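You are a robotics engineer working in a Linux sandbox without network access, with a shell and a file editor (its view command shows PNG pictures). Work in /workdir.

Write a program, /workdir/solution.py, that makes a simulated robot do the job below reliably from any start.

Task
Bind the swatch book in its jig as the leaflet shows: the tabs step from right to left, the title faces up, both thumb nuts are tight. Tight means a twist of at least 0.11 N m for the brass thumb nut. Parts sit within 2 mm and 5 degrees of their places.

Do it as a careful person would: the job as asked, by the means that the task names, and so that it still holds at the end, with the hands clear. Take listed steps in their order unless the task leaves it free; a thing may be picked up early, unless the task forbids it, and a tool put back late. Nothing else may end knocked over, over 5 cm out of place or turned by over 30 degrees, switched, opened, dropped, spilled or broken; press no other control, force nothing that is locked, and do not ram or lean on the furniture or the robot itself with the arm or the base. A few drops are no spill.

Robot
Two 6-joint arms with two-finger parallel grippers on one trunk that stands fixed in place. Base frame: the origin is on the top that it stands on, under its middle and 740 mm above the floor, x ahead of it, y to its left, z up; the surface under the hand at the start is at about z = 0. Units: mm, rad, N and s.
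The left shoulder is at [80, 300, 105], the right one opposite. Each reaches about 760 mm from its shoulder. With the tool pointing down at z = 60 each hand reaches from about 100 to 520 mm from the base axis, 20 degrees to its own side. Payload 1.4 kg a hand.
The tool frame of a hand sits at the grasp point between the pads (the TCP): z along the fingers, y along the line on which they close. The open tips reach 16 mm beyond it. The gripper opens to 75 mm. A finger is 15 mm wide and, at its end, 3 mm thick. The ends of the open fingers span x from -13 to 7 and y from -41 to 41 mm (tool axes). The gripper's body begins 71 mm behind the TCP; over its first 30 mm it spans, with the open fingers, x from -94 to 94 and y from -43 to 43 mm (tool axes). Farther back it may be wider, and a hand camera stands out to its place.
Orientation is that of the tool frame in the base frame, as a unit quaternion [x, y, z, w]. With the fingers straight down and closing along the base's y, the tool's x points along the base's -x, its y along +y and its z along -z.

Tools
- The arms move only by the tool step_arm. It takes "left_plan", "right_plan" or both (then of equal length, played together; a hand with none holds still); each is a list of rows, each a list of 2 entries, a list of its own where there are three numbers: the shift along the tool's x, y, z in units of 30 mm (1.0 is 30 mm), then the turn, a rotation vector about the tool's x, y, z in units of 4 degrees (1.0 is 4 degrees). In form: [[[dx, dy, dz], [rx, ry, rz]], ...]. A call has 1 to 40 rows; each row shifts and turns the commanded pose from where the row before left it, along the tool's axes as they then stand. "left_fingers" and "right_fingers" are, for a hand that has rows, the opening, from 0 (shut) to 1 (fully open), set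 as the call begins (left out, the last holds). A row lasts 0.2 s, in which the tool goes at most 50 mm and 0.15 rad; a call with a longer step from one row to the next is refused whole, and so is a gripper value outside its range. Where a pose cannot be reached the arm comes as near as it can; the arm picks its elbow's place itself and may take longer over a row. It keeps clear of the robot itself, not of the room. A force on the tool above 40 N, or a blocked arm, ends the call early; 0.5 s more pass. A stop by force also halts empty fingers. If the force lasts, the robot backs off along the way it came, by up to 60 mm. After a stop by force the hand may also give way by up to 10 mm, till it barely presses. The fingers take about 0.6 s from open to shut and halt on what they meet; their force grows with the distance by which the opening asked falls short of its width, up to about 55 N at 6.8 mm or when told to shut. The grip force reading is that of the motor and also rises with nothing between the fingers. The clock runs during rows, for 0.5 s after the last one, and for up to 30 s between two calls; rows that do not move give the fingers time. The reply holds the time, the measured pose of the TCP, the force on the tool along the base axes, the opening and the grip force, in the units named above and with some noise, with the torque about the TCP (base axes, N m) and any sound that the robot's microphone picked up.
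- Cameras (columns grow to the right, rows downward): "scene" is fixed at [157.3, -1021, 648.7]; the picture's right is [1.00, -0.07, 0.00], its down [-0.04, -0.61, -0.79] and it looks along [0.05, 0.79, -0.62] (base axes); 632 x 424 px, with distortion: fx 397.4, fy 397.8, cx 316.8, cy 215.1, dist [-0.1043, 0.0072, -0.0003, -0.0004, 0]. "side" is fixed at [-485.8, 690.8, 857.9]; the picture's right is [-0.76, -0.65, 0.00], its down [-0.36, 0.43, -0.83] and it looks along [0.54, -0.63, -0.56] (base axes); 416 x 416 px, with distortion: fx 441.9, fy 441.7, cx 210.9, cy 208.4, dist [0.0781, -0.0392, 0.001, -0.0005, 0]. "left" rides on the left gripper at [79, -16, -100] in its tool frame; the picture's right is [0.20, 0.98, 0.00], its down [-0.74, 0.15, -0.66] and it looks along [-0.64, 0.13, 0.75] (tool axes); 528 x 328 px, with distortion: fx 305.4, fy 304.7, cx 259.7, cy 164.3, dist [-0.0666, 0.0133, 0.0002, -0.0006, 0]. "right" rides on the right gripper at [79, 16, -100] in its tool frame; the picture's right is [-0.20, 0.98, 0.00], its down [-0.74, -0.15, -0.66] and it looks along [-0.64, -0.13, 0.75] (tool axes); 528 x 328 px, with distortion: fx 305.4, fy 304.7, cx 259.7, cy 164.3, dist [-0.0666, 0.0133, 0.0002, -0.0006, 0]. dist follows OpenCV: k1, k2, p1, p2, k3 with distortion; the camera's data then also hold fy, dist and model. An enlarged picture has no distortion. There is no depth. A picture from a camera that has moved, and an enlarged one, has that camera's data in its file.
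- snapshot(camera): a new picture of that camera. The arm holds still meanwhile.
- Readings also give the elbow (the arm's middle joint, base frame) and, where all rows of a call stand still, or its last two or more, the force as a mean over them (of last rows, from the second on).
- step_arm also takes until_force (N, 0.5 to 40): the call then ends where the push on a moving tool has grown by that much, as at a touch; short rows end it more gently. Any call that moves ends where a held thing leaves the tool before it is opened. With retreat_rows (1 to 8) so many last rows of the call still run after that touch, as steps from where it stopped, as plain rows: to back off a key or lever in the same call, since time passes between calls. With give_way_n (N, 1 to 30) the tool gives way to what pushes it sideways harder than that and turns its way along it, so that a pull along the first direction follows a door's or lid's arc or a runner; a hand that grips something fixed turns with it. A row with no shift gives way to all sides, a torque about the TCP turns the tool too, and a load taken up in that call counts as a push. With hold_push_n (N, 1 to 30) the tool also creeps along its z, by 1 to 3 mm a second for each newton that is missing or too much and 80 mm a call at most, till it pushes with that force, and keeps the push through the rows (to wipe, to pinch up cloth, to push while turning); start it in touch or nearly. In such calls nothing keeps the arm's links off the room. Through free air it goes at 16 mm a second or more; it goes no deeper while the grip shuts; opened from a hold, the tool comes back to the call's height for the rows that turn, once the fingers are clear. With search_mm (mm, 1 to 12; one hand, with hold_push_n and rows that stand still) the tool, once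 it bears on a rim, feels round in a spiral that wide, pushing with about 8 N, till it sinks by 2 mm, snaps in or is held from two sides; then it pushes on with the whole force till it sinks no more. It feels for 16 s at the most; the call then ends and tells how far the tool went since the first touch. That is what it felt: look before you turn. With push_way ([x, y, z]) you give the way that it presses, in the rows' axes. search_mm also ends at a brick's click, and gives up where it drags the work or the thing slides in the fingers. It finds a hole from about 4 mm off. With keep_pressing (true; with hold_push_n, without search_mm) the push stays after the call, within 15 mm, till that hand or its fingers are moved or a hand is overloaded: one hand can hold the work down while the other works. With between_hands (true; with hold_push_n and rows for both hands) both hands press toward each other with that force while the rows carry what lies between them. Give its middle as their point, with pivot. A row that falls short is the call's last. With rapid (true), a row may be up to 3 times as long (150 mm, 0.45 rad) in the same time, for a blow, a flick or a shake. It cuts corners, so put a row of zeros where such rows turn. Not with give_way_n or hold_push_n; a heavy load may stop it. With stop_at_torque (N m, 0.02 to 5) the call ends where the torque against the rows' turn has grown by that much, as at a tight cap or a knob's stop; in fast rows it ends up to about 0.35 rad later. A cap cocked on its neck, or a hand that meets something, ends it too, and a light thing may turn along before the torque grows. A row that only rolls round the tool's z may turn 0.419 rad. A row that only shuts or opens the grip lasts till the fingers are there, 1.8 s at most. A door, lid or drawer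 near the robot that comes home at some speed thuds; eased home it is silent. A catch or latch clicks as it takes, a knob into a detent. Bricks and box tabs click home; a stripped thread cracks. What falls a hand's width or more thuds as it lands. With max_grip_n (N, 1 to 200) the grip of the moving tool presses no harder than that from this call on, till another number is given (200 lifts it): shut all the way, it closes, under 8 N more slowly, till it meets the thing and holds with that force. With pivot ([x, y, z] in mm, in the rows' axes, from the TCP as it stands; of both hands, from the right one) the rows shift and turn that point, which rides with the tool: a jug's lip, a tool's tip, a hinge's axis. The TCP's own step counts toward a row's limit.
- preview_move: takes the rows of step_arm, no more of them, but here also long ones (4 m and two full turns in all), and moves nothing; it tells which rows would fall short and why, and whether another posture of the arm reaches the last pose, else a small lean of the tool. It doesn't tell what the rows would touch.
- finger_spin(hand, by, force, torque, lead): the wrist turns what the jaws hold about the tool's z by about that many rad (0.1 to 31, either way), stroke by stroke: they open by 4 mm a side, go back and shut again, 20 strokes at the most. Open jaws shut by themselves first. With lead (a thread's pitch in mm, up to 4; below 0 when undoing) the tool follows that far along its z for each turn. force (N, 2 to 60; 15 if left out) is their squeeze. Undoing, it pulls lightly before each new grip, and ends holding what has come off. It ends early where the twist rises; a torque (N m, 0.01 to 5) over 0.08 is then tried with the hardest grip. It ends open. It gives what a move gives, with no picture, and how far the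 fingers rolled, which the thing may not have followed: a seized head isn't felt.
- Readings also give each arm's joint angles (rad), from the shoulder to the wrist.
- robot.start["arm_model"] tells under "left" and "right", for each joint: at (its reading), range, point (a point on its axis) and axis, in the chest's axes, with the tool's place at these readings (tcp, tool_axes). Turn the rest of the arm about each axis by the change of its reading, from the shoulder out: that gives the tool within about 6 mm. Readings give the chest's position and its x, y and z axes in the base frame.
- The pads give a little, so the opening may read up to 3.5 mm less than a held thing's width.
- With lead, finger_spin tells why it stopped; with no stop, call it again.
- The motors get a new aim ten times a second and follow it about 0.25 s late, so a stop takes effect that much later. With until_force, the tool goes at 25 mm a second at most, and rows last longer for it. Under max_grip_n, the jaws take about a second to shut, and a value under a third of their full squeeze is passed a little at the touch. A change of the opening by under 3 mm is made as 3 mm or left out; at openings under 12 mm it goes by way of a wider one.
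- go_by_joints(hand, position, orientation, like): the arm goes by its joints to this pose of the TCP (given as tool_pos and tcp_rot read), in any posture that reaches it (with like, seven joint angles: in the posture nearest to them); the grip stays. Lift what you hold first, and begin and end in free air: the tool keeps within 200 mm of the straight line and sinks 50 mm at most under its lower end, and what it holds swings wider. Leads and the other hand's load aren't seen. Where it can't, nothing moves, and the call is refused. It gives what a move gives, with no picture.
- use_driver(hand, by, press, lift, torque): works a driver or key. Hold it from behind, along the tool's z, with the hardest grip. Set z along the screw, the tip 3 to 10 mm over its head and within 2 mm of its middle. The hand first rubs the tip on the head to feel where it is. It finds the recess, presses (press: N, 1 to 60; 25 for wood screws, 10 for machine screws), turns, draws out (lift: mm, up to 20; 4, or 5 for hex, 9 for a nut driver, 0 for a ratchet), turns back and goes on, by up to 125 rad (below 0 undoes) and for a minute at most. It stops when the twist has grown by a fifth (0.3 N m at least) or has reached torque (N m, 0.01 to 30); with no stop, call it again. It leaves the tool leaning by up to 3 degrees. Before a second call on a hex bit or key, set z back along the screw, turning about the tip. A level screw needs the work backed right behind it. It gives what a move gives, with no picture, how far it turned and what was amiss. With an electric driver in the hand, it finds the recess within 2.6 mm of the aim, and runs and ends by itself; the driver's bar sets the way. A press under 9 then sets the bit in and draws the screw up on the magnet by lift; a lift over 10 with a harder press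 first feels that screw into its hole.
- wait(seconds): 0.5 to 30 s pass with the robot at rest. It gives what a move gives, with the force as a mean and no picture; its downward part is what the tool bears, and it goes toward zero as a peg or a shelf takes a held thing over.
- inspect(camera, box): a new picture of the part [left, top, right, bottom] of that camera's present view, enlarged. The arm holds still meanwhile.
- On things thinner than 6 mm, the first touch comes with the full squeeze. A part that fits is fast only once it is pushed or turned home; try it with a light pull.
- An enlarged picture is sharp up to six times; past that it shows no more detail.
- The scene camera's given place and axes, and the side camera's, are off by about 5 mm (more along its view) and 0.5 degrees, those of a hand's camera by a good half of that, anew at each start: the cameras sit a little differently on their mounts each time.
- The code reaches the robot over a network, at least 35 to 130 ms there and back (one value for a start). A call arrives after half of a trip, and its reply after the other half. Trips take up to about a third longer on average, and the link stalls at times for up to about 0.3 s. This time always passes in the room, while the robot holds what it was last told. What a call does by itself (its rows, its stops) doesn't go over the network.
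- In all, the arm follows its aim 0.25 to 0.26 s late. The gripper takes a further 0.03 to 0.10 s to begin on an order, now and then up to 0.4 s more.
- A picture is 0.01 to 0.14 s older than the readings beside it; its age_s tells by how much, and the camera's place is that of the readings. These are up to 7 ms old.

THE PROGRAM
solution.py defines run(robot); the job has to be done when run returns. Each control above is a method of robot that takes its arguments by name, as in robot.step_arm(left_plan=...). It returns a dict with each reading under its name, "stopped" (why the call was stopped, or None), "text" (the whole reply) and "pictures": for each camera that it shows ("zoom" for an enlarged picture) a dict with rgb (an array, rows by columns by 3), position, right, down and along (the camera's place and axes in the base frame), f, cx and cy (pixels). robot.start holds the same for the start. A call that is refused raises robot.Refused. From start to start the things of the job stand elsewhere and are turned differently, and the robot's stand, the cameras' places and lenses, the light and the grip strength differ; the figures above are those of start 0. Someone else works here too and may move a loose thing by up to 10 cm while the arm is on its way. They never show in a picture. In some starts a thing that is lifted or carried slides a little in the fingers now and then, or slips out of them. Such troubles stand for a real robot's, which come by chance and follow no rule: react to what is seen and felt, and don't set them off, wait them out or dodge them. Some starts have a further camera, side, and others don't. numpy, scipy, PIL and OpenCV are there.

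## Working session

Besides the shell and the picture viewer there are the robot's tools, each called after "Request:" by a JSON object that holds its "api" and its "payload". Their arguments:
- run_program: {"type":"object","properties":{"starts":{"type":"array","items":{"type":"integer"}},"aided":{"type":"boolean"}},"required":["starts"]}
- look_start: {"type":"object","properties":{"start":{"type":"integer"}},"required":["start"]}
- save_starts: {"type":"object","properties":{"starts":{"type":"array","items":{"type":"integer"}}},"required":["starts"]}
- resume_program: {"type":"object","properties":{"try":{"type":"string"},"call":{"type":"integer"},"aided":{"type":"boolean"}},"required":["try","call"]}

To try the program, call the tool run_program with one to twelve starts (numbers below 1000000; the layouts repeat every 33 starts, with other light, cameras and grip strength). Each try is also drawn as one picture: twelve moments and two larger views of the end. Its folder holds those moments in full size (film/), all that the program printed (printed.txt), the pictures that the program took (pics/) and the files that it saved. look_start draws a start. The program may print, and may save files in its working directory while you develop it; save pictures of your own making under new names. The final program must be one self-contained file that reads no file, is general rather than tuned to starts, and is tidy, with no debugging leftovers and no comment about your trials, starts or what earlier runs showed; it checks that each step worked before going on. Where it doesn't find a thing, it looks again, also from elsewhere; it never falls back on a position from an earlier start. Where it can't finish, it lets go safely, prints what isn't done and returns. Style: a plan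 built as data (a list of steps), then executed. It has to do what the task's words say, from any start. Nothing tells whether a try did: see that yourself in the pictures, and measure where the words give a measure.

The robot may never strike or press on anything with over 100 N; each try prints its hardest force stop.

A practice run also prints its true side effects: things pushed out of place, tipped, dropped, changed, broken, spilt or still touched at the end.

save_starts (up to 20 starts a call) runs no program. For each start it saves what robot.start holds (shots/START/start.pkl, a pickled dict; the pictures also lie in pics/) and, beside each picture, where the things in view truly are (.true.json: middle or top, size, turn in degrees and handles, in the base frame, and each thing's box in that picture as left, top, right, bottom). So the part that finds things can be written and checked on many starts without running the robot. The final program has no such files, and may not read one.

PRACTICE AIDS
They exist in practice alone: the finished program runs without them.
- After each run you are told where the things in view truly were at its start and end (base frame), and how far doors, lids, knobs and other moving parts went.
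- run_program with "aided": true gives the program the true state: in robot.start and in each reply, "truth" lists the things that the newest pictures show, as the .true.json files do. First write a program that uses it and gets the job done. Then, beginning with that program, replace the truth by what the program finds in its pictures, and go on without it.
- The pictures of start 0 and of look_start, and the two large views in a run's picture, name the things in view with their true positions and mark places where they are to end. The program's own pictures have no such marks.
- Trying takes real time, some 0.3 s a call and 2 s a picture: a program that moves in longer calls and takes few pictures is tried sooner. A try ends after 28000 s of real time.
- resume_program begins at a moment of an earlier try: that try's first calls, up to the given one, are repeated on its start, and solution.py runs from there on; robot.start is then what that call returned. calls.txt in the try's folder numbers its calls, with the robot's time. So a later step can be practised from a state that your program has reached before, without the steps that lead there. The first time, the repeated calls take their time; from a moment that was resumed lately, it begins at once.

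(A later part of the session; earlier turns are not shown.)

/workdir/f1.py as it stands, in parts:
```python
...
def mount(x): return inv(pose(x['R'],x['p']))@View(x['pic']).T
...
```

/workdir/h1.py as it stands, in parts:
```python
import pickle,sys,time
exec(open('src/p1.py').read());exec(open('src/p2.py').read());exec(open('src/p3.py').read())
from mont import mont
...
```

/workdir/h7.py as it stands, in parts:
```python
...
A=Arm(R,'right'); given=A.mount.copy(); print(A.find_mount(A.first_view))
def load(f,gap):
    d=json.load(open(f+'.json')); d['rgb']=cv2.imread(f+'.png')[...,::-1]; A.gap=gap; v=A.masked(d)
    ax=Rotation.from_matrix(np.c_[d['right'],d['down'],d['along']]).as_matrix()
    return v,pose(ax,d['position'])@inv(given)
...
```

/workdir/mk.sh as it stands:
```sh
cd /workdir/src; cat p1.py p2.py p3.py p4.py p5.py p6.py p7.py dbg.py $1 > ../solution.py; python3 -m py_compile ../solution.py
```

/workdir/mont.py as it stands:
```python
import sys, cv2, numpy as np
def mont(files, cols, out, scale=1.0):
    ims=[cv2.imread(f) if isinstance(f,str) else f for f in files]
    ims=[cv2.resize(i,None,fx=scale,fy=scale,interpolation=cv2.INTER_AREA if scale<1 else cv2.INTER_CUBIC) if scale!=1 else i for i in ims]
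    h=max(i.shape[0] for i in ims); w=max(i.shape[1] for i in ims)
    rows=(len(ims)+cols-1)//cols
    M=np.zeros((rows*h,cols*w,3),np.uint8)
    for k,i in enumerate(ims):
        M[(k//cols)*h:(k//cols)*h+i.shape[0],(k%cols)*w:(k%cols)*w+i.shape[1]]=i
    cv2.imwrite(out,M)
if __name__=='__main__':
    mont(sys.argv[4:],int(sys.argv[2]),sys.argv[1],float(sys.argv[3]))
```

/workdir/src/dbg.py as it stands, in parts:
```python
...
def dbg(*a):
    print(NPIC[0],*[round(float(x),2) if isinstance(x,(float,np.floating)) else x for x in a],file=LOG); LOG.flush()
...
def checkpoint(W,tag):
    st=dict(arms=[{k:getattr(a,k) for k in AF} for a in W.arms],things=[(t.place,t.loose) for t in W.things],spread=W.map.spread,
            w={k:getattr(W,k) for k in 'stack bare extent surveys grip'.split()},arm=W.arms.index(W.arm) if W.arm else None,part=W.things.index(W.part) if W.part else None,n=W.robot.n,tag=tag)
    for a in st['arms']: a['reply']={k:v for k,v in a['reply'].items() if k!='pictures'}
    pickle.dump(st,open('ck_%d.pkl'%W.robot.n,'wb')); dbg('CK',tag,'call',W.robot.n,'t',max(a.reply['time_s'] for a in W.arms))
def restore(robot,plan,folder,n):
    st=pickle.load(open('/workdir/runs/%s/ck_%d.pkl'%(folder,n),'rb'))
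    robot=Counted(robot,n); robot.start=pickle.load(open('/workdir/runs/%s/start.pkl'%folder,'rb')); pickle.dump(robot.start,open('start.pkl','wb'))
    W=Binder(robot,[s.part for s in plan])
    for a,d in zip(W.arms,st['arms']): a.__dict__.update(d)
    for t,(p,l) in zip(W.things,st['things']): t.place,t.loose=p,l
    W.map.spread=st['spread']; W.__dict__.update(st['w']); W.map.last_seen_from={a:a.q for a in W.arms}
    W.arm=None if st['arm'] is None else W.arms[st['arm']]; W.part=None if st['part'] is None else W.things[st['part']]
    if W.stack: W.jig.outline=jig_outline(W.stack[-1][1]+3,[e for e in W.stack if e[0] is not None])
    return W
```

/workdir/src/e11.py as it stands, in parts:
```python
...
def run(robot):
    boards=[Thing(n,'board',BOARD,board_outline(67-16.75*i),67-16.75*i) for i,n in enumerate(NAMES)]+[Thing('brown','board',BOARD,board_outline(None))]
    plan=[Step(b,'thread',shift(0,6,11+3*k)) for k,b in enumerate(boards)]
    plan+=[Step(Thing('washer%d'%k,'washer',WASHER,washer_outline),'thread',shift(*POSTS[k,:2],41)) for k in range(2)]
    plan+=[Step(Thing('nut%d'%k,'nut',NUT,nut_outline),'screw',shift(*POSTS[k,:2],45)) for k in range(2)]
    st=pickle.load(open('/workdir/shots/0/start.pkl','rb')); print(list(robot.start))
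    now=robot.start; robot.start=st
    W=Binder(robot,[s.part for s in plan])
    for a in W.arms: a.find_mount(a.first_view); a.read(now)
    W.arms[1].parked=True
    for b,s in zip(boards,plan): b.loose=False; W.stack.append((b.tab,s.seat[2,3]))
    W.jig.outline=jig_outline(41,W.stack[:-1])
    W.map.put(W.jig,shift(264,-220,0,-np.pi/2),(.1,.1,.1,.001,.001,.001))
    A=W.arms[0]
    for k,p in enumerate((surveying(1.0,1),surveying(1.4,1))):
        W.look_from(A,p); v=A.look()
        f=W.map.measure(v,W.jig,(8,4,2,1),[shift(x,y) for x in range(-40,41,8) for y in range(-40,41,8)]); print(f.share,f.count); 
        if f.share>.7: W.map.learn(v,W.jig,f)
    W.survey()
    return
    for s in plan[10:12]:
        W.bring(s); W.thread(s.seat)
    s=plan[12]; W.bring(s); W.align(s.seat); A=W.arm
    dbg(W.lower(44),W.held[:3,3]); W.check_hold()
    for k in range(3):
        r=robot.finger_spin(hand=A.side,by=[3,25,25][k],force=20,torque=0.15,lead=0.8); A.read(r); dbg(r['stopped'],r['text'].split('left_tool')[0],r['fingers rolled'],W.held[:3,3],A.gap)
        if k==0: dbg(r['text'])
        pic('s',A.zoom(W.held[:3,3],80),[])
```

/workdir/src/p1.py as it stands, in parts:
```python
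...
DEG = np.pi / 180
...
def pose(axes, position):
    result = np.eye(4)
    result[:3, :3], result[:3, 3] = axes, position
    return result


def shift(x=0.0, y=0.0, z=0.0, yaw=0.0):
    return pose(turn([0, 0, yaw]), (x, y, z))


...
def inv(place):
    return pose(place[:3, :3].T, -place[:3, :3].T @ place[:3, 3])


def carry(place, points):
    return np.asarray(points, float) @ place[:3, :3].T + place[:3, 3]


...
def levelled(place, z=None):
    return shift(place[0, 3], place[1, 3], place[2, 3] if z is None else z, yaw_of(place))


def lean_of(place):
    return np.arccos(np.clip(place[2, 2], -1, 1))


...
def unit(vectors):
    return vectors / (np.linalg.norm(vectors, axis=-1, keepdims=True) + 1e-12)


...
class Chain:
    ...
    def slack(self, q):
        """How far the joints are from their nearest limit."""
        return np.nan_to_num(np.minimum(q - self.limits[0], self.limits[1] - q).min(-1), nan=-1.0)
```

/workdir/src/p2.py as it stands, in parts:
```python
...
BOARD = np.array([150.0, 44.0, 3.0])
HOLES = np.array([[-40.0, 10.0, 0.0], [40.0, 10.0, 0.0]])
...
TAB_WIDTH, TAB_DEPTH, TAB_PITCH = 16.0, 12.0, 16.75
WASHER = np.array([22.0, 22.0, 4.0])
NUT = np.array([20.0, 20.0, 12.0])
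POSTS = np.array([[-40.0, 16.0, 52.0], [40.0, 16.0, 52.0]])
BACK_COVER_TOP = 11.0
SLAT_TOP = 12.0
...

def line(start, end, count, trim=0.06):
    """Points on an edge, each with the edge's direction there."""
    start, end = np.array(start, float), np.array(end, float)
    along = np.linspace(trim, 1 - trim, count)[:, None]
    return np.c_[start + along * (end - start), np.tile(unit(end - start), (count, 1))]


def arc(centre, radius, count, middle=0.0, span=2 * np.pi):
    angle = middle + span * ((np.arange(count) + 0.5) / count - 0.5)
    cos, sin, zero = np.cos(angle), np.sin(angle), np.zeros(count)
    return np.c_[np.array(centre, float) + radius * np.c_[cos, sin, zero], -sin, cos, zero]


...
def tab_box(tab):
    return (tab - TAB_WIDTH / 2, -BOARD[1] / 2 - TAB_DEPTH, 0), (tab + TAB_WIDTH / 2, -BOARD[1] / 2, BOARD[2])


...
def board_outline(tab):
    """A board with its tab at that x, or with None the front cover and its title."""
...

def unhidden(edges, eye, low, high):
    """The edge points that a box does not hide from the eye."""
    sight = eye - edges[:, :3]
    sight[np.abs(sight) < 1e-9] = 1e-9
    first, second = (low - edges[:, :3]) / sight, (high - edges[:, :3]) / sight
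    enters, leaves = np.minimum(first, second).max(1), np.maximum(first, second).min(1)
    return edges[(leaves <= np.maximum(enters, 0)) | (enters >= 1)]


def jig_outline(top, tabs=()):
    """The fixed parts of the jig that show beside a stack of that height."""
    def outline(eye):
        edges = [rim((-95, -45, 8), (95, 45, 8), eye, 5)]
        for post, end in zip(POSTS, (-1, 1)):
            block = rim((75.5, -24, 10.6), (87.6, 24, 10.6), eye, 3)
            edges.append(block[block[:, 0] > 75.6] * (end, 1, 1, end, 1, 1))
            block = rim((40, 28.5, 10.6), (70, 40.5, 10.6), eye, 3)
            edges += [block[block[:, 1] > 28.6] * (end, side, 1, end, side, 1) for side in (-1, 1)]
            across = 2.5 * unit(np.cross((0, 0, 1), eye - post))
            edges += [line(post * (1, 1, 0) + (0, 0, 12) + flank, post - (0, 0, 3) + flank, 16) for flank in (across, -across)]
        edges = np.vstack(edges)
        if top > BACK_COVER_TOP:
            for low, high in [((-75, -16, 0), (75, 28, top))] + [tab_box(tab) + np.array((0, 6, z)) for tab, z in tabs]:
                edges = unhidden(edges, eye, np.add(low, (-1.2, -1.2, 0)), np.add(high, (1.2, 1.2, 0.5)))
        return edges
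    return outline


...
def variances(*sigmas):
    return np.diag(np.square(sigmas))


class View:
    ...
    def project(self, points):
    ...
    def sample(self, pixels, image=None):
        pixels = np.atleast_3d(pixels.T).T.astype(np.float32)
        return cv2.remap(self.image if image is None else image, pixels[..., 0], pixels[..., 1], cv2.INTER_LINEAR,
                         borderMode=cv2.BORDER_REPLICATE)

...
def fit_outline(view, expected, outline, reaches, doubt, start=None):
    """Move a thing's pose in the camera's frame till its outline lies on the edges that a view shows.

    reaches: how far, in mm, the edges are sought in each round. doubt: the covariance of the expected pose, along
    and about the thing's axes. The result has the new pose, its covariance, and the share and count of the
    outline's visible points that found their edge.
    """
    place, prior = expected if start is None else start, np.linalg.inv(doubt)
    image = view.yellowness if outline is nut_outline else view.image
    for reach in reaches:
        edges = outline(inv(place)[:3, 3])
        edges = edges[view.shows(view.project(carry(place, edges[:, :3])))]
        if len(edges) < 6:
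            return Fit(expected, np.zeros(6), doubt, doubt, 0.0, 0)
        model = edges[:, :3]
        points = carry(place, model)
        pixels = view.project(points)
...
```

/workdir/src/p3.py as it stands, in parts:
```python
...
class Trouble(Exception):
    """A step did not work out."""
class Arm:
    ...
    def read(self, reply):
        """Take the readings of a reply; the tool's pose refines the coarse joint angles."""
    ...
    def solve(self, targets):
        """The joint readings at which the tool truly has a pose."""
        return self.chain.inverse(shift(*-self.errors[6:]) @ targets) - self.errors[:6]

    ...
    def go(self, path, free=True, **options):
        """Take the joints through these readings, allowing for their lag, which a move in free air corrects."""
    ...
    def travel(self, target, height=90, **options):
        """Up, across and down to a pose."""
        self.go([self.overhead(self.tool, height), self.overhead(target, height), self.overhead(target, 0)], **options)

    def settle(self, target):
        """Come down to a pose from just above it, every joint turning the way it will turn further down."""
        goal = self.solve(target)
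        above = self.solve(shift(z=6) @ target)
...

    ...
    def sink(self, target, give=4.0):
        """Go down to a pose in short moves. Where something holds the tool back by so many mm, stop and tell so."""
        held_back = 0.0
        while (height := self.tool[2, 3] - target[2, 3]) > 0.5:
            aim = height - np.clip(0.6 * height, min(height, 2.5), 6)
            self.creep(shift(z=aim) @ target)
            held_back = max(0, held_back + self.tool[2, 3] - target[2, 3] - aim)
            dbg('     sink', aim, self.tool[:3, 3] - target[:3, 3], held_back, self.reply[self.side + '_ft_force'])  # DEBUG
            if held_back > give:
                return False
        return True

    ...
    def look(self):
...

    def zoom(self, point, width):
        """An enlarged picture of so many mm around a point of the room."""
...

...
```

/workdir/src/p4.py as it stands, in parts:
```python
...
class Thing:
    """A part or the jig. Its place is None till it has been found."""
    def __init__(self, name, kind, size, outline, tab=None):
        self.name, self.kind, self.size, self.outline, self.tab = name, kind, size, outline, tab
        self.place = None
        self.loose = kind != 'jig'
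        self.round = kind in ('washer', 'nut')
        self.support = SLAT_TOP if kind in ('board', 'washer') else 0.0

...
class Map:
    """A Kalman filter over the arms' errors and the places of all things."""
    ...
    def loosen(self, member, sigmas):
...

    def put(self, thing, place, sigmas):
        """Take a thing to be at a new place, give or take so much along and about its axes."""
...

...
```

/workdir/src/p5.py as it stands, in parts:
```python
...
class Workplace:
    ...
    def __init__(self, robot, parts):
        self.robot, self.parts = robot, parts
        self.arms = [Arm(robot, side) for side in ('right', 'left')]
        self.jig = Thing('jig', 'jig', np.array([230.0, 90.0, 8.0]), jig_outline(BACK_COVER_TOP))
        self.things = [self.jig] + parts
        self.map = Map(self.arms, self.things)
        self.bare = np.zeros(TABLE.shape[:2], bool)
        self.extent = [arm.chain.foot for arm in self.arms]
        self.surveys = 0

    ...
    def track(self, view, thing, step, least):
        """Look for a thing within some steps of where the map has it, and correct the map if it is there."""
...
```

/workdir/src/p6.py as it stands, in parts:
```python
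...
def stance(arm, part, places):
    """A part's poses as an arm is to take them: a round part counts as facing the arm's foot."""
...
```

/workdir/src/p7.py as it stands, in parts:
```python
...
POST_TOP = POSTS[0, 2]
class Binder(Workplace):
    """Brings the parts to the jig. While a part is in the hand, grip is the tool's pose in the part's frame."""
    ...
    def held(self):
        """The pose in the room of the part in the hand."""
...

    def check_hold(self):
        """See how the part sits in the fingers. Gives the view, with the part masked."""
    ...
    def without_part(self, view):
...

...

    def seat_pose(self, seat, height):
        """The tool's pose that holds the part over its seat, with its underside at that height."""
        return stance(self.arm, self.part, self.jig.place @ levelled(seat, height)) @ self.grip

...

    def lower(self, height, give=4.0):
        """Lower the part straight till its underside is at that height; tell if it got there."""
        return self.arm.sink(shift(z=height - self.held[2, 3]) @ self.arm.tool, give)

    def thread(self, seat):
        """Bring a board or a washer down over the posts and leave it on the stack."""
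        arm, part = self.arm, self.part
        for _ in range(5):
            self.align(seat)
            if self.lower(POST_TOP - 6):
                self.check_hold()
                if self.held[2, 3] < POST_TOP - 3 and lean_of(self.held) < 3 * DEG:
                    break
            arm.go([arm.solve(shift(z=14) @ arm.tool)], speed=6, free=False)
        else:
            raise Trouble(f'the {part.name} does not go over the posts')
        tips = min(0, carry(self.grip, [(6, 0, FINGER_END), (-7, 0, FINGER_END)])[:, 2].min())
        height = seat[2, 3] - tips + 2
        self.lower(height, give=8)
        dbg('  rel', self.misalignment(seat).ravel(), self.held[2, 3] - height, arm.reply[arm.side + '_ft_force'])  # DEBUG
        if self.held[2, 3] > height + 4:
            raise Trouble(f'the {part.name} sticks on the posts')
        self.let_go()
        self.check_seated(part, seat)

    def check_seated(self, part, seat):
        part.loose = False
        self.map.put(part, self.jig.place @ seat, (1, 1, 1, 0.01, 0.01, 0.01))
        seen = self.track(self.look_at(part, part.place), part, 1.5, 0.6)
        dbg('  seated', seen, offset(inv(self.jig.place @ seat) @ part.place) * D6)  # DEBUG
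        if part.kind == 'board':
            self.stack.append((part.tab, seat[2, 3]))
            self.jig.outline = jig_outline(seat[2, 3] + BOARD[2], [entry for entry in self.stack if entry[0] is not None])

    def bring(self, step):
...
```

```bash
cd /workdir; cat runs/020_start0/log.txt | cut -c1-250; grep -n -i -E "slid|slip|left the" runs/0*/printed.txt runs/0*/log.txt | cut -c1-200 | head
```

```text
0 a 903.4 [-0.77  0.16 -0.67 -0.8  -0.88  0.07] 1.0 18.4 54.6 [ 512.63 -356.32   44.65]
1 wait 906.2 [-0.97  0.24 -0.9  -0.26 -0.83  0.02] 1.0 18.4 55.2 [ 510.76 -356.3    44.74]
2 wait 909.0 [-1.06  0.25 -0.98 -0.22 -0.66 -0.  ] 1.0 18.4 54.4 [ 510.76 -356.3    44.74]
3 wait 911.7 [-1.03  0.23 -0.94 -0.48 -0.55 -0.02] 1.0 18.4 55.1 [ 510.76 -356.3    44.74]
4 up None 912.8 [-0.95  0.23 -0.9  -0.31 -0.98 -0.  ] 1.0 18.4 55.1 [ 507.47 -355.54   45.65]
5 up None 913.8 [-1.04  0.25 -0.98 -0.19 -0.82 -0.01] 1.0 18.4 54.9 [ 504.56 -355.25   46.27]
6 up None 914.7 [-0.98  0.24 -0.93 -0.28 -0.9   0.  ] 1.0 18.4 55.0 [ 501.92 -354.83   46.76]
7 up None 915.6 [-0.94  0.24 -0.9  -0.27 -0.99 -0.01] 1.0 18.4 54.5 [ 498.33 -352.91   51.25]
8 up None 916.6 [-0.95  0.24 -0.91 -0.26 -1.02 -0.  ] 1.0 18.4 55.2 [ 495.16 -352.59   60.44]
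9 up None 917.5 [-1.01  0.25 -0.96 -0.21 -0.9  -0.01] 1.0 18.4 55.3 [ 491.56 -352.12   66.85]
10 up None 918.5 [-0.81  0.17 -0.7  -0.69 -0.69  0.06] 1.0 18.4 55.4 [ 488.52 -351.78   74.6 ]
11 up None 919.5 [-0.99  0.24 -0.92 -0.23 -0.82 -0.03] 1.0 18.4 54.8 [ 485.17 -350.05   81.3 ]
runs/010_start0/printed.txt:39:4 [ 0.96  0.64 -3.49] [0.1, 0.4, 2.6] slip [ 0.05  0.01  0.09 -0.25 -0.12 -0.03]
runs/010_start0/printed.txt:40:8 [ 1.    0.75 -5.72] [-0.4, -1.3, 2.1] slip [ 0.02  0.06  0.04 -0.2  -0.14 -0.11]
runs/010_start0/printed.txt:41:12 [  1.01   0.83 -10.44] [0.1, -0.6, 1.9] slip [ 0.05  0.06  0.04 -0.45 -0.11 -0.1 ]
runs/010_start0/printed.txt:42:22 [  0.94   0.77 -19.78] [1.4, -1.7, 3.0] slip [ 0.04  0.02  0.09 -0.18 -0.12 -0.07]
runs/010_start0/printed.txt:43:32 [  0.38   0.67 -30.85] [-0.6, -0.7, 2.3] slip [-0.04  0.05 -0.11 -0.16 -0.06 -0.1 ]
runs/010_start0/printed.txt:44:40 [  1.65  -0.49 -34.92] [1.5, 3.6, 9.6] slip [ 0.09 -0.01  0.13 -0.15 -0.21 -0.16]
runs/013_start0/printed.txt:20:<run_path>.Trouble: the right arm was stopped: stopped in row 5 (right hand): the held thing left the tool; the commanded pose is now the measured one
runs/019_start0/printed.txt:25:<run_path>.Trouble: the right arm was stopped: stopped in row 5 (right hand): the held thing left the tool; the commanded pose is now the measured one
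runs/018_start0/log.txt:2:0 back 866.7 [ 284.9 -169.1   56.2] q6 -1.213 F [-0.6, -0.4, -0.1] T [0.02, 0.02, 0.09] gap 0.0 39.7 stopped in row 4 (right hand): the held thing left the tool; the commande
runs/019_start0/log.txt:14:4 TEXT right ['stopped in row 5 (right hand): the held thing left the tool; the commanded pose is now the measured one'] [-0.09  1.03  0.45  1.47  1.57  0.04] [ 1.34  0.01  
```

```bash
cd /workdir; grep -h " hold " runs/013_start0/log.txt | awk '{print}' | cut -c1-90 | python3 -c "
import sys,re
for l in sys.stdin:
    v=[float(x) for x in re.search(r'\[(.*?)\]',l).group(1).split()]
    if max(map(abs,v[:3]))>0.9 or max(map(abs,v[3:]))>1.2: print(l.rstrip())
"; sed -i 's/s=plan\[12\]; W.bring(s);/s=plan[12]; checkpoint(W,"surveyed"); W.bring(s);/' src/e13.py; sh mk.sh e13.py
```

```text
20   hold [ 0.71 -0.13  2.8  -1.26 -0.26 -0.03] 0.99 83 43.2
44   hold [-1.11  0.06  0.12  0.53  0.37  0.26] 0.96 79 42.8
59   hold [ 1.11  0.1   0.68  0.42 -0.1  -0.17] 0.99 88 43.2
120   hold [-0.58  0.67  1.08 -0.29  0.23 -0.43] 0.86 91 43.2
```

Request:
{"api": "resume_program", "payload": {"try": "017_start0", "call": 452}}

```text
start 0: the program ran to its end; ended at 955 s after 98 calls; force stops 0; side effects: swatch nut1 is still touched; picture: runs/021_start0/film.png
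truly, at the start (base frame, mm): black swatch board middle [169.0, -523.0, 14.0], turned -177.0 degrees; purple swatch board middle [241.0, 141.0, 14.0], turned 169.0 degrees; blue swatch board middle [349.0, -447.0, 14.0], turned 2.0 degrees; teal swatch board middle [415.0, 94.0, 14.0], turned -10.0 degrees; green swatch board middle [169.0, -437.0, 14.0], turned -179.0 degrees; yellow swatch board middle [257.0, 226.0, 14.0], turned 171.0 degrees; orange swatch board middle [350.0, -533.0, 14.0], turned -1.0 degrees; red swatch board middle [221.0, 45.0, 14.0], turned -13.0 degrees; white swatch board middle [171.0, -621.0, 14.0], turned 0.0 degrees; brown front cover middle [433.0, 184.0, 14.0], turned -13.0 degrees; silver washer middle [350.0, 25.0, 14.0], turned -101.0 degrees; silver washer middle [301.0, -613.0, 14.0], turned -89.0 degrees; brass thumb nut middle [517.0, -100.0, 6.0], turned -174.0 degrees; brass thumb nut middle [510.0, -355.0, 6.0], turned -109.0 degrees; back cover middle [264.0, -220.0, 30.0], turned -90.0 degrees; slatted rest middle [328.0, 118.0, 6.0], turned -101.0 degrees
truly, at the end (base frame, mm): black swatch board middle [264.0, -219.0, 12.0], turned -90.0 degrees; purple swatch board middle [264.0, -219.0, 15.0], turned -91.0 degrees; blue swatch board middle [264.0, -220.0, 18.0], turned -90.0 degrees; teal swatch board middle [263.0, -220.0, 21.0], turned -90.0 degrees; green swatch board middle [264.0, -219.0, 24.0], turned -90.0 degrees; yellow swatch board middle [263.0, -219.0, 27.0], turned -90.0 degrees; orange swatch board middle [263.0, -220.0, 30.0], turned -90.0 degrees; red swatch board middle [263.0, -219.0, 33.0], turned -90.0 degrees; white swatch board middle [264.0, -219.0, 36.0], turned -90.0 degrees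; brown front cover middle [270.0, -220.0, 39.0], turned -90.0 degrees; silver washer middle [280.0, -260.0, 42.0], turned -136.0 degrees; silver washer middle [279.0, -180.0, 42.0], turned -8.0 degrees; brass thumb nut middle [517.0, -100.0, 6.0], turned -174.0 degrees; brass thumb nut middle [278.0, -182.0, 57.0], turned -78.0 degrees; back cover middle [264.0, -220.0, 29.0], turned -90.0 degrees; green furniture middle [220.0, 675.0, 6.0], turned -2.0 degrees
0.9659574468085106 227
0.9289617486338798 170
```

```bash
cd /workdir; cat runs/021_start0/log.txt | cut -c1-250; tail -2 runs/021_start0/calls.txt
```

```text
0 round nut0 [ 520.78 -356.68  -17.39] 0.99 83 [ 513.63 -356.22   -2.8 ]
0 round nut1 [530.81 -90.22 -14.94] 1.0 84 [524.9  -93.18  -6.64]
0 CK surveyed call 496 t 887.1
0 route nut0 [ 521.02 -353.37   -0.05    0.      0.     19.21] right [0.  0.  0.9 0.  8.  0. ] [114. -48.   0.] t 887.1
0   track nut0 [-4.93 -0.67  2.08  0.44  0.24  9.31] 0.96 81 s6 sd [3.83 5.46 5.02] [0.19 0.24 0.4 ] True
1   track nut0 [ 1.14  0.74  0.87  0.37  0.24 -1.8 ] 0.98 82 s2 sd [1.65 1.54 1.13] [0.19 0.19 0.27] True
2   track nut0 [ 0.27  0.32 -0.31  0.3   0.15  0.19] 0.98 82 s1 sd [0.61 0.65 0.71] [0.16 0.17 0.24] True
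3      sink 3.73 [2.12 3.01 5.47] 1.74 [-3.6, 0.0, 0.5]
3      sink 2.19 [ 0.38 -0.76  4.09] 3.64 [2.3, -1.2, 2.2]
3   down [-1.52 -0.71 -7.45] [2.3, -1.2, 2.2] [ 522.31 -357.     -0.01]
3   gap 18.4
3   hold [ 0.7   0.25 -0.47  0.26 -2.66 -0.06] 1.00 57 18.4
4      sink 23.9 [ 5.56  4.74 25.41] 1.5 [-1.4, 0.4, 2.8]
4      sink 19.41 [-2.7   0.74 18.63] 0.72 [1.1, -1.1, 2.7]
4      sink 12.63 [ 0.4  -0.19 15.75] 3.85 [-3.1, -0.5, 6.4]
4      sink 9.75 [ 0.64 -0.24 15.44] 9.54 [-1.8, -0.6, 10.1]
4   set [-0.53 -0.66 -3.4 ] [-1.8, -0.6, 10.1]
4 route nut0 [ 114.68  -48.18    0.     -0.     -0.   -102.89] right [0. 0. 0. 0. 0. 0.] None t 918.5
4   track nut0 [ 2.41 -1.75  1.46 -0.16 -0.17 -0.25] 0.95 80 s1 sd [6.28 6.03 2.19] [0.21 0.06 0.4 ] True
5   track nut0 [-1.17 -0.69  0.12 -0.01 -0.2   0.03] 0.99 83 s3 sd [1.03 0.7  0.76] [0.19 0.06 0.27] True
6   track nut0 [-0.09  0.15 -0.05 -0.08 -0.19  0.09] 0.98 82 s0 sd [0.58 0.4  0.46] [0.17 0.06 0.23] True
7   track nut0 [-0.57  0.16  0.34 -0.04 -0.05 -0.05] 0.96 81 s2 sd [0.48 0.34 0.38] [0.15 0.05 0.21] True
8      sink 2.49 [-2.7   1.21  3.32] 0.84 [0.0, 0.0, 2.8]
8      sink 0.82 [ 2.9  -1.22  0.01] 0.03 [-0.9, 0.4, 2.3]
8   down [ 0.6  -3.09 -3.51] [-0.9, 0.4, 2.3] [113.34 -47.46   0.  ]
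8   gap 18.4
8 CK nut held call 526 t 934.8
8   hold [-0.18  0.2  -0.02 -0.07 -0.23 -0.01] 1.00 43 18.4
9   track jig [-4.23  5.69  0.4   0.86  0.44 -0.21] 0.61 31 s4 sd [3.34 3.75 1.33] [0.24 0.23 0.88] False
10   hold [ 0.12 -0.01  0.14  0.07 -0.37 -0.  ] 1.00 43 18.4
11   track jig [-5.29 10.79 -3.09  0.82  0.98  0.33] 0.74 45 s7 sd [4.96 5.66 3.27] [0.14 0.2  0.35] True
12   settle [ 0.3  -0.49] 56.04
12   hold [-0.07 -0.03 -0.07 -0.01  0.5   0.  ] 1.00 43 18.4
13   track jig [-0.31  1.79  0.43  0.4   0.06 -0.07] 0.77 34 s6 sd [0.64 0.76 0.6 ] [0.16 0.16 0.45] True
14   seen [ 0.44 -1.57] 55.52
14   settle [-0.55 -0.04] 54.99
14   hold [-0.01  0.    0.01  0.01  0.13  0.  ] 1.00 43 18.4
15   track jig [ 0.07  0.89 -0.04 -0.12 -0.    0.  ] 0.91 39 s5 sd [0.46 0.53 0.53] [0.15 0.15 0.45] True
16   seen [-0.59 -0.69] 55.08
16   settle [ 0.47 -0.31] 54.75
16   hold [ 0.05  0.01  0.06  0.   -0.17  0.  ] 1.00 43 18.4
17   track jig [-0.08  0.53  0.08  0.08 -0.04  0.04] 0.88 38 s2 sd [0.4  0.46 0.5 ] [0.15 0.14 0.44] True
18   seen [ 0.59 -0.54] 54.75
18   settle [-1.08  0.81] 55.01
18   settle [0.05 0.37] 55.53
18   hold [ 0.09 -0.06  0.12  0.18  0.78  0.  ] 0.98 42 18.4
19   track jig [-0.34  0.45 -0.05 -0.01  0.01  0.08] 0.83 35 s3 sd [0.38 0.45 0.49] [0.14 0.14 0.44] True
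20   seen [0.19 0.07] 55.68
20 CK aligned call 544 t 951.9
20      sink 5.68 [-0.54 -0.43  5.91] 0.23 [0.7, -0.4, 4.4]
20      sink 2.36 [-0.51 -0.35  5.69] 3.55 [3.4, 0.2, 8.7]
20      sink 2.27 [-0.47 -0.3   5.57] 6.85 [2.9, 0.0, 10.4]
20 False [ 279.59 -180.54   49.56]
20   hold [-0.12  0.   -0.12  0.03  0.3   0.  ] 1.00 43 18.4
21   hold [-0.01  0.   -0.01  0.07  0.16  0.  ] 0.98 42 18.4
22   track jig [-0.52  0.98  0.04  0.06  0.03  0.05] 0.85 40 s6 sd [0.44 0.51 0.52] [0.14 0.13 0.44] True
23 [[ 0.78 -0.82]] [ 279.18 -180.78   49.41]
23 CK on post call 550 t 955.0
549 955.1 s inspect
550 955.3 s snapshot
```

```bash
cd /workdir; cat > h9.py <<'E'
from h7 import *
tiles=[]
for n in (473,502):
    v,T=load(P+'%d_zoom'%n,32)
    best=max((fit_outline(v,inv(A.mount)@pose(np.diag([1.,-1,-1]),(x,y,z)),washer_outline,(4,2,1,.5),variances(20,20,20,.02,.02,.02)) for x in (-6,0,6) for y in (-4,0,4) for z in (38,44,50)),key=lambda f:f.count)
    print(n,best.share,(A.mount@best.place)[:3,3])
    eye=inv(best.place)[:3,3]; fac=unit(eye*(1,1,0)); side=np.cross((0,0,1),fac); print('elev',np.arctan2(eye[2],np.hypot(*eye[:2]))/DEG)
    # rectify on the upright plane through the axis
    s,z=np.meshgrid(np.arange(-6,6,.025),np.arange(18,-2,-.025))
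    px=v.project(carry(best.place,s[...,None]*side+z[...,None]*np.array([0,0,1.])))
    im=v.sample(px).astype(np.uint8)[...,::-1].copy(); y=v.sample(px,v.yellowness)[...,0]
    for k in range(-2,18): cv2.line(im,(0,int((18-k)/.025)),(15,int((18-k)/.025)),(0,255,0)); cv2.putText(im,str(k+40.5),(18,int((18-k)/.025)+4),0,.4,(0,255,0))
    tiles.append(im); m=y>0.5*(np.percentile(y,97)+np.percentile(y,30))
    for r in range(0,800,16):
        c=np.flatnonzero(m[r])
        if len(c): print('  z %.1f'%(z[r,0]+40.5),'%.2f %.2f  w %.2f'%(s[r,c[0]],s[r,c[-1]],s[r,c[-1]]-s[r,c[0]]),end=';')
    print()
cv2.imwrite('m.png',np.hstack(tiles))
E
python3 h9.py
```

```text
True
473 0.9833333333333333 [ 1.44 -0.56 34.85]
elev 53.16773858972093
  z 56.1 -6.00 -5.90  w 0.10;  z 55.7 -6.00 -5.60  w 0.40;  z 55.3 -6.00 -5.45  w 0.55;  z 54.9 -6.00 -5.85  w 0.15;  z 47.7 -1.20 1.25  w 2.45;  z 47.3 -1.82 1.78  w 3.60;  z 46.9 -2.10 2.20  w 4.30;  z 46.5 -2.42 2.40  w 4.83;  z 46.1 -2.60 2.60  w 5.20;  z 45.7 -2.75 2.78  w 5.53;  z 45.3 -2.87 2.85  w 5.73;  z 44.9 -2.90 2.93  w 5.83;  z 44.5 -2.97 2.95  w 5.93;  z 44.1 -2.95 2.95  w 5.90;  z 43.7 -2.90 2.90  w 5.80;  z 43.3 -2.80 2.83  w 5.63;  z 42.9 -2.70 2.70  w 5.40;  z 42.5 -2.50 2.50  w 5.00;  z 42.1 -2.35 2.20  w 4.55;  z 41.7 -2.00 1.90  w 3.90;  z 41.3 -1.62 1.55  w 3.18;  z 40.9 -0.92 0.83  w 1.75;
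502 0.9833333333333333 [ 2.13  1.62 47.5 ]
elev 55.97573164573793
  z 53.3 -1.37 0.38  w 1.75;  z 52.9 -1.75 0.78  w 2.53;  z 52.5 -2.27 1.33  w 3.60;  z 52.1 -2.55 1.58  w 4.13;  z 51.7 -2.77 1.80  w 4.58;  z 51.3 -2.85 1.90  w 4.75;  z 50.9 -2.95 1.98  w 4.93;  z 50.5 -3.00 2.03  w 5.03;  z 50.1 -3.00 2.03  w 5.03;  z 49.7 -3.00 2.03  w 5.03;  z 49.3 -3.00 2.03  w 5.03;  z 48.9 -3.00 2.00  w 5.00;  z 48.5 -3.02 2.03  w 5.05;  z 48.1 -2.97 2.03  w 5.00;  z 47.7 -3.00 2.03  w 5.03;  z 47.3 -2.97 2.05  w 5.03;  z 46.9 -3.00 2.30  w 5.30;  z 46.5 -3.00 2.25  w 5.25;  z 46.1 -3.00 2.35  w 5.35;  z 45.7 -3.00 2.35  w 5.35;  z 45.3 -3.00 2.38  w 5.38;  z 44.9 -3.00 2.40  w 5.40;  z 44.5 -2.97 2.38  w 5.35;  z 44.1 -2.97 2.38  w 5.35;  z 43.7 -2.92 2.33  w 5.25;  z 43.3 -2.87 2.25  w 5.13;  z 42.9 -2.80 2.13  w 4.93;  z 42.5 -2.62 2.08  w 4.70;  z 42.1 -2.47 2.05  w 4.53;  z 41.7 -2.27 2.00  w 4.28;  z 41.3 -1.95 1.75  w 3.70;  z 40.9 -1.57 1.58  w 3.15;  z 40.5 -0.90 0.95  w 1.85;
```

View /workdir/m.png

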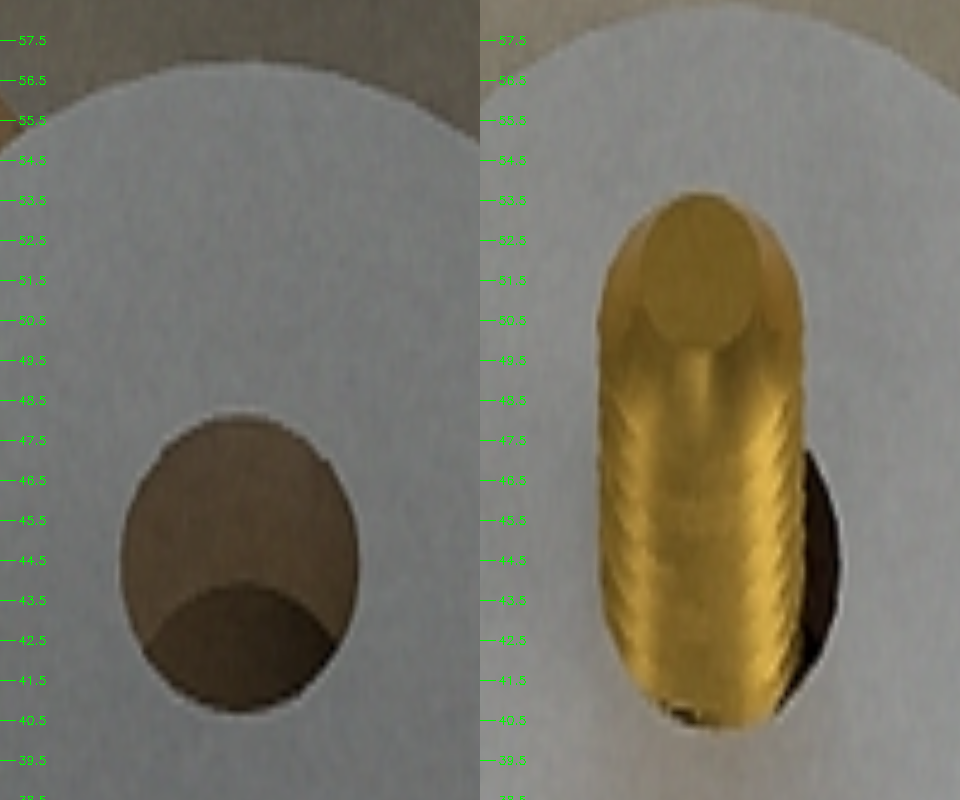

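```bash
cd /workdir; python3 - <<'E'
p=open('src/p2.py').read()
p=p.replace("POSTS = np.array([[-40.0, 16.0, 52.0], [40.0, 16.0, 52.0]])\nBACK_COVER_TOP = 11.0","POSTS = np.array([[-40.0, 16.0, 51.5], [40.0, 16.0, 51.5]])\nBACK_COVER_TOP = 10.5")
p=p.replace('''def unhidden(''','''def post_outline(eye):
    """The silhouette of a post's end."""
    flank = 2.5 * unit(np.cross((0, 0, 1), eye))
    return np.vstack([arc((0, 0, 49.6), 2.5, 16, np.arctan2(eye[1], eye[0]) + np.pi, 3)]
                     + [line(side + (0, 0, 45), side + (0, 0, 49.4), 8) for side in (flank, -flank)])


def unhidden(''')
p=p.replace("if outline is nut_outline else","if outline in (nut_outline, post_outline) else")
open('src/p2.py','w').write(p)
p=open('src/p3.py').read()
p=p.replace("            if held_back > give:\n","            if held_back > give + (0 if self.reply[self.side + '_ft_force'][2] > 5.5 else 5):\n")
open('src/p3.py','w').write(p)
p=open('src/p4.py').read()
p=p.replace("self.loose = kind != 'jig'","self.loose = kind not in ('jig', 'post')")
open('src/p4.py','w').write(p)
p=open('src/p5.py').read()
p=p.replace("""        self.things = [self.jig] + parts
        self.map = Map(self.arms, self.things)
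""","""        self.post = Thing('post', 'post', np.array([5.0, 5.0, POSTS[0, 2]]), post_outline)
        self.things = [self.jig] + parts
        self.map = Map(self.arms, self.things + [self.post])
""")
open('src/p5.py','w').write(p)
p=open('src/p7.py').read()
old=p[p.index("    def seat_pose(self"):p.index("    def lower(self")]
new='''    def in_room(self, seat):
        """Where a seat truly is; that of a round part goes by the post as last seen."""
        return self.post.place @ shift(z=seat[2, 3]) if self.part.round else self.jig.place @ seat

    def seat_pose(self, place, height):
        """The tool's pose that holds the part over a place, with its underside at that height."""
        return stance(self.arm, self.part, levelled(place, height)) @ self.grip

    def misalignment(self, seat):
        """How far the holes of the part in the hand are from the axes of their posts."""
        holes = np.zeros((1, 3)) if self.part.round else HOLES
        return (carry(self.held, holes) - carry(self.in_room(seat), holes))[:, :2]

    def see_book(self, step, least):
        """Take the hand's bearings from the jig or, with a round part, from the front cover."""
        view = self.check_hold()
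        if self.part.round:
            return self.track(self.without_part(self.arm.look()), self.stack[-1], step, least)
        return self.track(view, self.jig, step, least)

    def approach(self, seat):
        """Bring the part to where the camera sees the posts past it, and find them."""
        arm, place = self.arm, self.jig.place @ seat
        arm.travel(self.seat_pose(place, POST_TOP + 26) if self.part.round else self.seat_pose(place @ shift(y=-42), POST_TOP + 14))
        if not self.see_book(4, 0.72):
            self.map.loosen(arm, [0.008] * 6 + [2, 2, 2])
            if not self.see_book(7, 0.7):
                raise Trouble('the book is not clear to see')
        if self.part.round:
            self.map.put(self.post, levelled(self.jig.place @ seat, 0), (3, 3, 0.3, 0.002, 0.002, 0.002))
            if not self.track(self.without_part(arm.zoom(carry(self.post.place, (0, 0, POST_TOP)), 62)), self.post, 2, 0.8):
                raise Trouble('the post is not clear to see')

    def align(self, seat):
        """Hold the part just over the posts, in line with them."""
        arm = self.arm
        for count in range(12):
            arm.settle(self.seat_pose(self.in_room(seat), POST_TOP + 3))
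            allowed = 0.6 + 0.04 * count
            dbg('  settle', self.misalignment(seat).ravel(), self.held[2, 3])  # DEBUG
            if np.linalg.norm(self.misalignment(seat), axis=1).max() < allowed + 0.2:
                self.see_book(2, 0.62)
                dbg('  seen', self.misalignment(seat).ravel(), self.held[2, 3])  # DEBUG
                if np.linalg.norm(self.misalignment(seat), axis=1).max() < allowed:
                    return

'''
p=p.replace(old,new)
p=p.replace("""            self.align(seat)
            if self.lower(POST_TOP - 6)""","""            self.approach(seat)
            self.align(seat)
            if self.lower(POST_TOP - 6)""")
p=p.replace("""            self.stack.append((part.tab, seat[2, 3]))
            self.jig.outline = jig_outline(seat[2, 3] + BOARD[2], [entry for entry in self.stack if entry[0] is not None])
""","""            self.stack.append(part)
            self.jig.outline = jig_outline([board.tab for board in self.stack])
""")
open('src/p7.py','w').write(p)
p=open('src/p2.py').read()
p=p.replace('''def jig_outline(top, tabs=()):
    """The fixed parts of the jig that show beside a stack of that height."""
''','''def jig_outline(tabs):
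    """The parts of the jig that show beside a stack of boards with these tabs."""
''')
p=p.replace('''        if top > BACK_COVER_TOP:
            for low, high in [((-75, -16, 0), (75, 28, top))] + [tab_box(tab) + np.array((0, 6, z)) for tab, z in tabs]:
                edges = unhidden(edges, eye, np.add(low, (-1.2, -1.2, 0)), np.add(high, (1.2, 1.2, 0.5)))
''','''        boxes = [((-75, -16, 0), (75, 28, layer(len(tabs))))] if tabs else []
        boxes += [tab_box(tab) + np.array((0, 6, layer(k))) for k, tab in enumerate(tabs) if tab is not None]
        for low, high in boxes:
            edges = unhidden(edges, eye, np.add(low, (-1.2, -1.2, 0)), np.add(high, (1.2, 1.2, 0.5)))
''')
p=p.replace('''def line(start''','''def layer(count):
    """The height of the stack with so many boards on the back cover."""
    return BACK_COVER_TOP + count * BOARD[2]


def line(start''',1)
open('src/p2.py','w').write(p)
p=open('src/p5.py').read()
p=p.replace("jig_outline(BACK_COVER_TOP)","jig_outline([])")
open('src/p5.py','w').write(p)
p=open('src/dbg.py').read()
p=p.replace("w={k:getattr(W,k) for k in 'stack bare extent surveys grip'.split()}","stack=len(W.stack),post=W.post.place,w={k:getattr(W,k) for k in 'bare extent surveys grip'.split()}")
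p=p.replace("    if W.stack: W.jig.outline=jig_outline(W.stack[-1][1]+3,[e for e in W.stack if e[0] is not None])\n","    W.stack=W.parts[:st.get('stack',10)]; W.jig.outline=jig_outline([b.tab for b in W.stack]); W.post.place=st.get('post')\n    if len(W.map.spread)<114: W.map.spread=np.pad(W.map.spread,(0,6))\n")
open('src/dbg.py','w').write(p)
E
cat > src/p8.py <<'E'
# ---------------------------------------------------------------- the plan

Step = namedtuple('Step', 'part action seat')
COLOURS = ['black', 'purple', 'blue', 'teal', 'green', 'yellow', 'orange', 'red', 'white']


def make_plan():
    """The leaflet's steps: each part, what is done with it, and its seat in the jig's frame."""
    tabs = [(4 - k) * TAB_PITCH for k in range(len(COLOURS))]
    boards = [Thing(f'{colour} board', 'board', BOARD, board_outline(tab), tab) for colour, tab in zip(COLOURS, tabs)]
    boards.append(Thing('front cover', 'board', BOARD, board_outline(None)))
    top = layer(len(boards))
    plan = [Step(board, Binder.thread, shift(0, 6, layer(k))) for k, board in enumerate(boards)]
    for kind, size, outline, action, z in (('washer', WASHER, washer_outline, Binder.thread, top),
                                           ('nut', NUT, nut_outline, Binder.screw, top + WASHER[2])):
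        plan += [Step(Thing(f'{which} {kind}', kind, size, outline), action, shift(*post[:2], z))
                 for which, post in zip(('first', 'second'), POSTS)]
    return plan

E
cat > mk.sh <<'E'
cd /workdir/src; cat p1.py p2.py p3.py p4.py p5.py p6.py p7.py p8.py dbg.py $1 > ../solution.py; python3 -m py_compile ../solution.py
E
cat > src/e15.py <<'E'
Binder.screw=None
def run(robot):
    plan=make_plan(); W=restore(robot,plan,'021_start0',526); A=W.arm; s=plan[12]
    W.map.put(W.stack[-1],W.jig.place@plan[9].seat,(3,3,.5,.005,.005,.01))
    W.approach(s.seat)
    c=stance(A,W.part,levelled(W.post.place,POST_TOP+15))
    def orbit(angles): return A.solve(np.array([c@shift(yaw=-a)@W.grip for a in angles]))
    dbg(A.chain.slack(orbit(np.arange(-2,2.01,.25))))
    A.go(orbit(np.arange(0,-1.71,-.1))); dbg('start',W.held[:3,3]-c[:3,3],A.q)
    for rep in range(2):
      for sgn in (1,-1):
        for a in sgn*np.arange(-1.7,1.6,.425):
            A.go(orbit(a+sgn*np.linspace(0,.425,5)[1:]),free=False); dbg(round(a+sgn*.425,2),W.held[:3,3]-c[:3,3],lean_of(W.held)/DEG,(A.command-A.q)*100,A.reply['right_ft_force'],A.reply['right_wrist_torque'])
      dbg('sag',A.sag*100,'fr',A.friction*100)
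      break
    A.go(orbit(np.arange(-1.6,0.01,.1)))
    W.align(s.seat); checkpoint(W,'aligned')
    dbg(W.lower(44),W.held[:3,3]); W.see_book(2,.6); dbg(W.misalignment(s.seat),W.held[:3,3])
    checkpoint(W,'on post')
E
sh mk.sh e15.py
```

```text
(no output)
```

Request:
{"api": "resume_program", "payload": {"try": "021_start0", "call": 526}}

```text
start 0: the program crashed; ended at 938 s after 5 calls; force stops 0; side effects: swatch nut1 is still touched; picture: runs/022_start0/film.png
truly, at the start (base frame, mm): black swatch board middle [169.0, -523.0, 14.0], turned -177.0 degrees; purple swatch board middle [241.0, 141.0, 14.0], turned 169.0 degrees; blue swatch board middle [349.0, -447.0, 14.0], turned 2.0 degrees; teal swatch board middle [415.0, 94.0, 14.0], turned -10.0 degrees; green swatch board middle [169.0, -437.0, 14.0], turned -179.0 degrees; yellow swatch board middle [257.0, 226.0, 14.0], turned 171.0 degrees; orange swatch board middle [350.0, -533.0, 14.0], turned -1.0 degrees; red swatch board middle [221.0, 45.0, 14.0], turned -13.0 degrees; white swatch board middle [171.0, -621.0, 14.0], turned 0.0 degrees; brown front cover middle [433.0, 184.0, 14.0], turned -13.0 degrees; silver washer middle [350.0, 25.0, 14.0], turned -101.0 degrees; silver washer middle [301.0, -613.0, 14.0], turned -89.0 degrees; brass thumb nut middle [517.0, -100.0, 6.0], turned -174.0 degrees; brass thumb nut middle [510.0, -355.0, 6.0], turned -109.0 degrees; back cover middle [264.0, -220.0, 30.0], turned -90.0 degrees; slatted rest middle [328.0, 118.0, 6.0], turned -101.0 degrees
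truly, at the end (base frame, mm): black swatch board middle [264.0, -219.0, 12.0], turned -90.0 degrees; purple swatch board middle [264.0, -219.0, 15.0], turned -91.0 degrees; blue swatch board middle [264.0, -220.0, 18.0], turned -90.0 degrees; teal swatch board middle [263.0, -220.0, 21.0], turned -90.0 degrees; green swatch board middle [264.0, -219.0, 24.0], turned -90.0 degrees; yellow swatch board middle [263.0, -219.0, 27.0], turned -90.0 degrees; orange swatch board middle [263.0, -220.0, 30.0], turned -90.0 degrees; red swatch board middle [263.0, -220.0, 33.0], turned -90.0 degrees; white swatch board middle [264.0, -219.0, 36.0], turned -90.0 degrees; brown front cover middle [270.0, -220.0, 39.0], turned -90.0 degrees; silver washer middle [280.0, -261.0, 42.0], turned -136.0 degrees; silver washer middle [279.0, -180.0, 42.0], turned -8.0 degrees; brass thumb nut middle [517.0, -100.0, 6.0], turned -174.0 degrees; brass thumb nut middle [270.0, -184.0, 88.0], turned -78.0 degrees; back cover middle [264.0, -220.0, 30.0], turned -90.0 degrees; green furniture middle [220.0, 675.0, 6.0], turned -2.0 degrees
Traceback (most recent call last):
  File "solution.py", line 1226, in run
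    W.approach(s.seat)
    ~~~~~~~~~~^^^^^^^^
  File "solution.py", line 1094, in approach
    raise Trouble('the book is not clear to see')
<run_path>.Trouble: the book is not clear to see
```

```bash
cd /workdir; cat runs/022_start0/log.txt | cut -c1-250; tail -2 runs/022_start0/calls.txt
```

```text
0   hold [ 0.07  0.18 -0.22 -0.08 -0.39  0.  ] 1.00 44 18.4
1   track front cover [-3.73  5.39 -1.43  0.42  0.26 -0.08] 0.48 64 s3 sd [4.45 4.66 1.42] [0.18 0.12 0.21] False
2   hold [-0.05  0.02 -0.05 -0.04  0.23  0.  ] 1.00 44 18.4
3   track front cover [-3.64 -6.38 -1.85 -0.91  0.05 -0.27] 0.52 67 s2 sd [5.68 6.11 3.35] [0.15 0.13 0.25] False
530 937.6 s inspect
531 937.7 s snapshot
```

```bash
cd /workdir; python3 mont.py m.png 2 1 runs/022_start0/d00{1,3}_*.jpg
```

```text
(no output)
```

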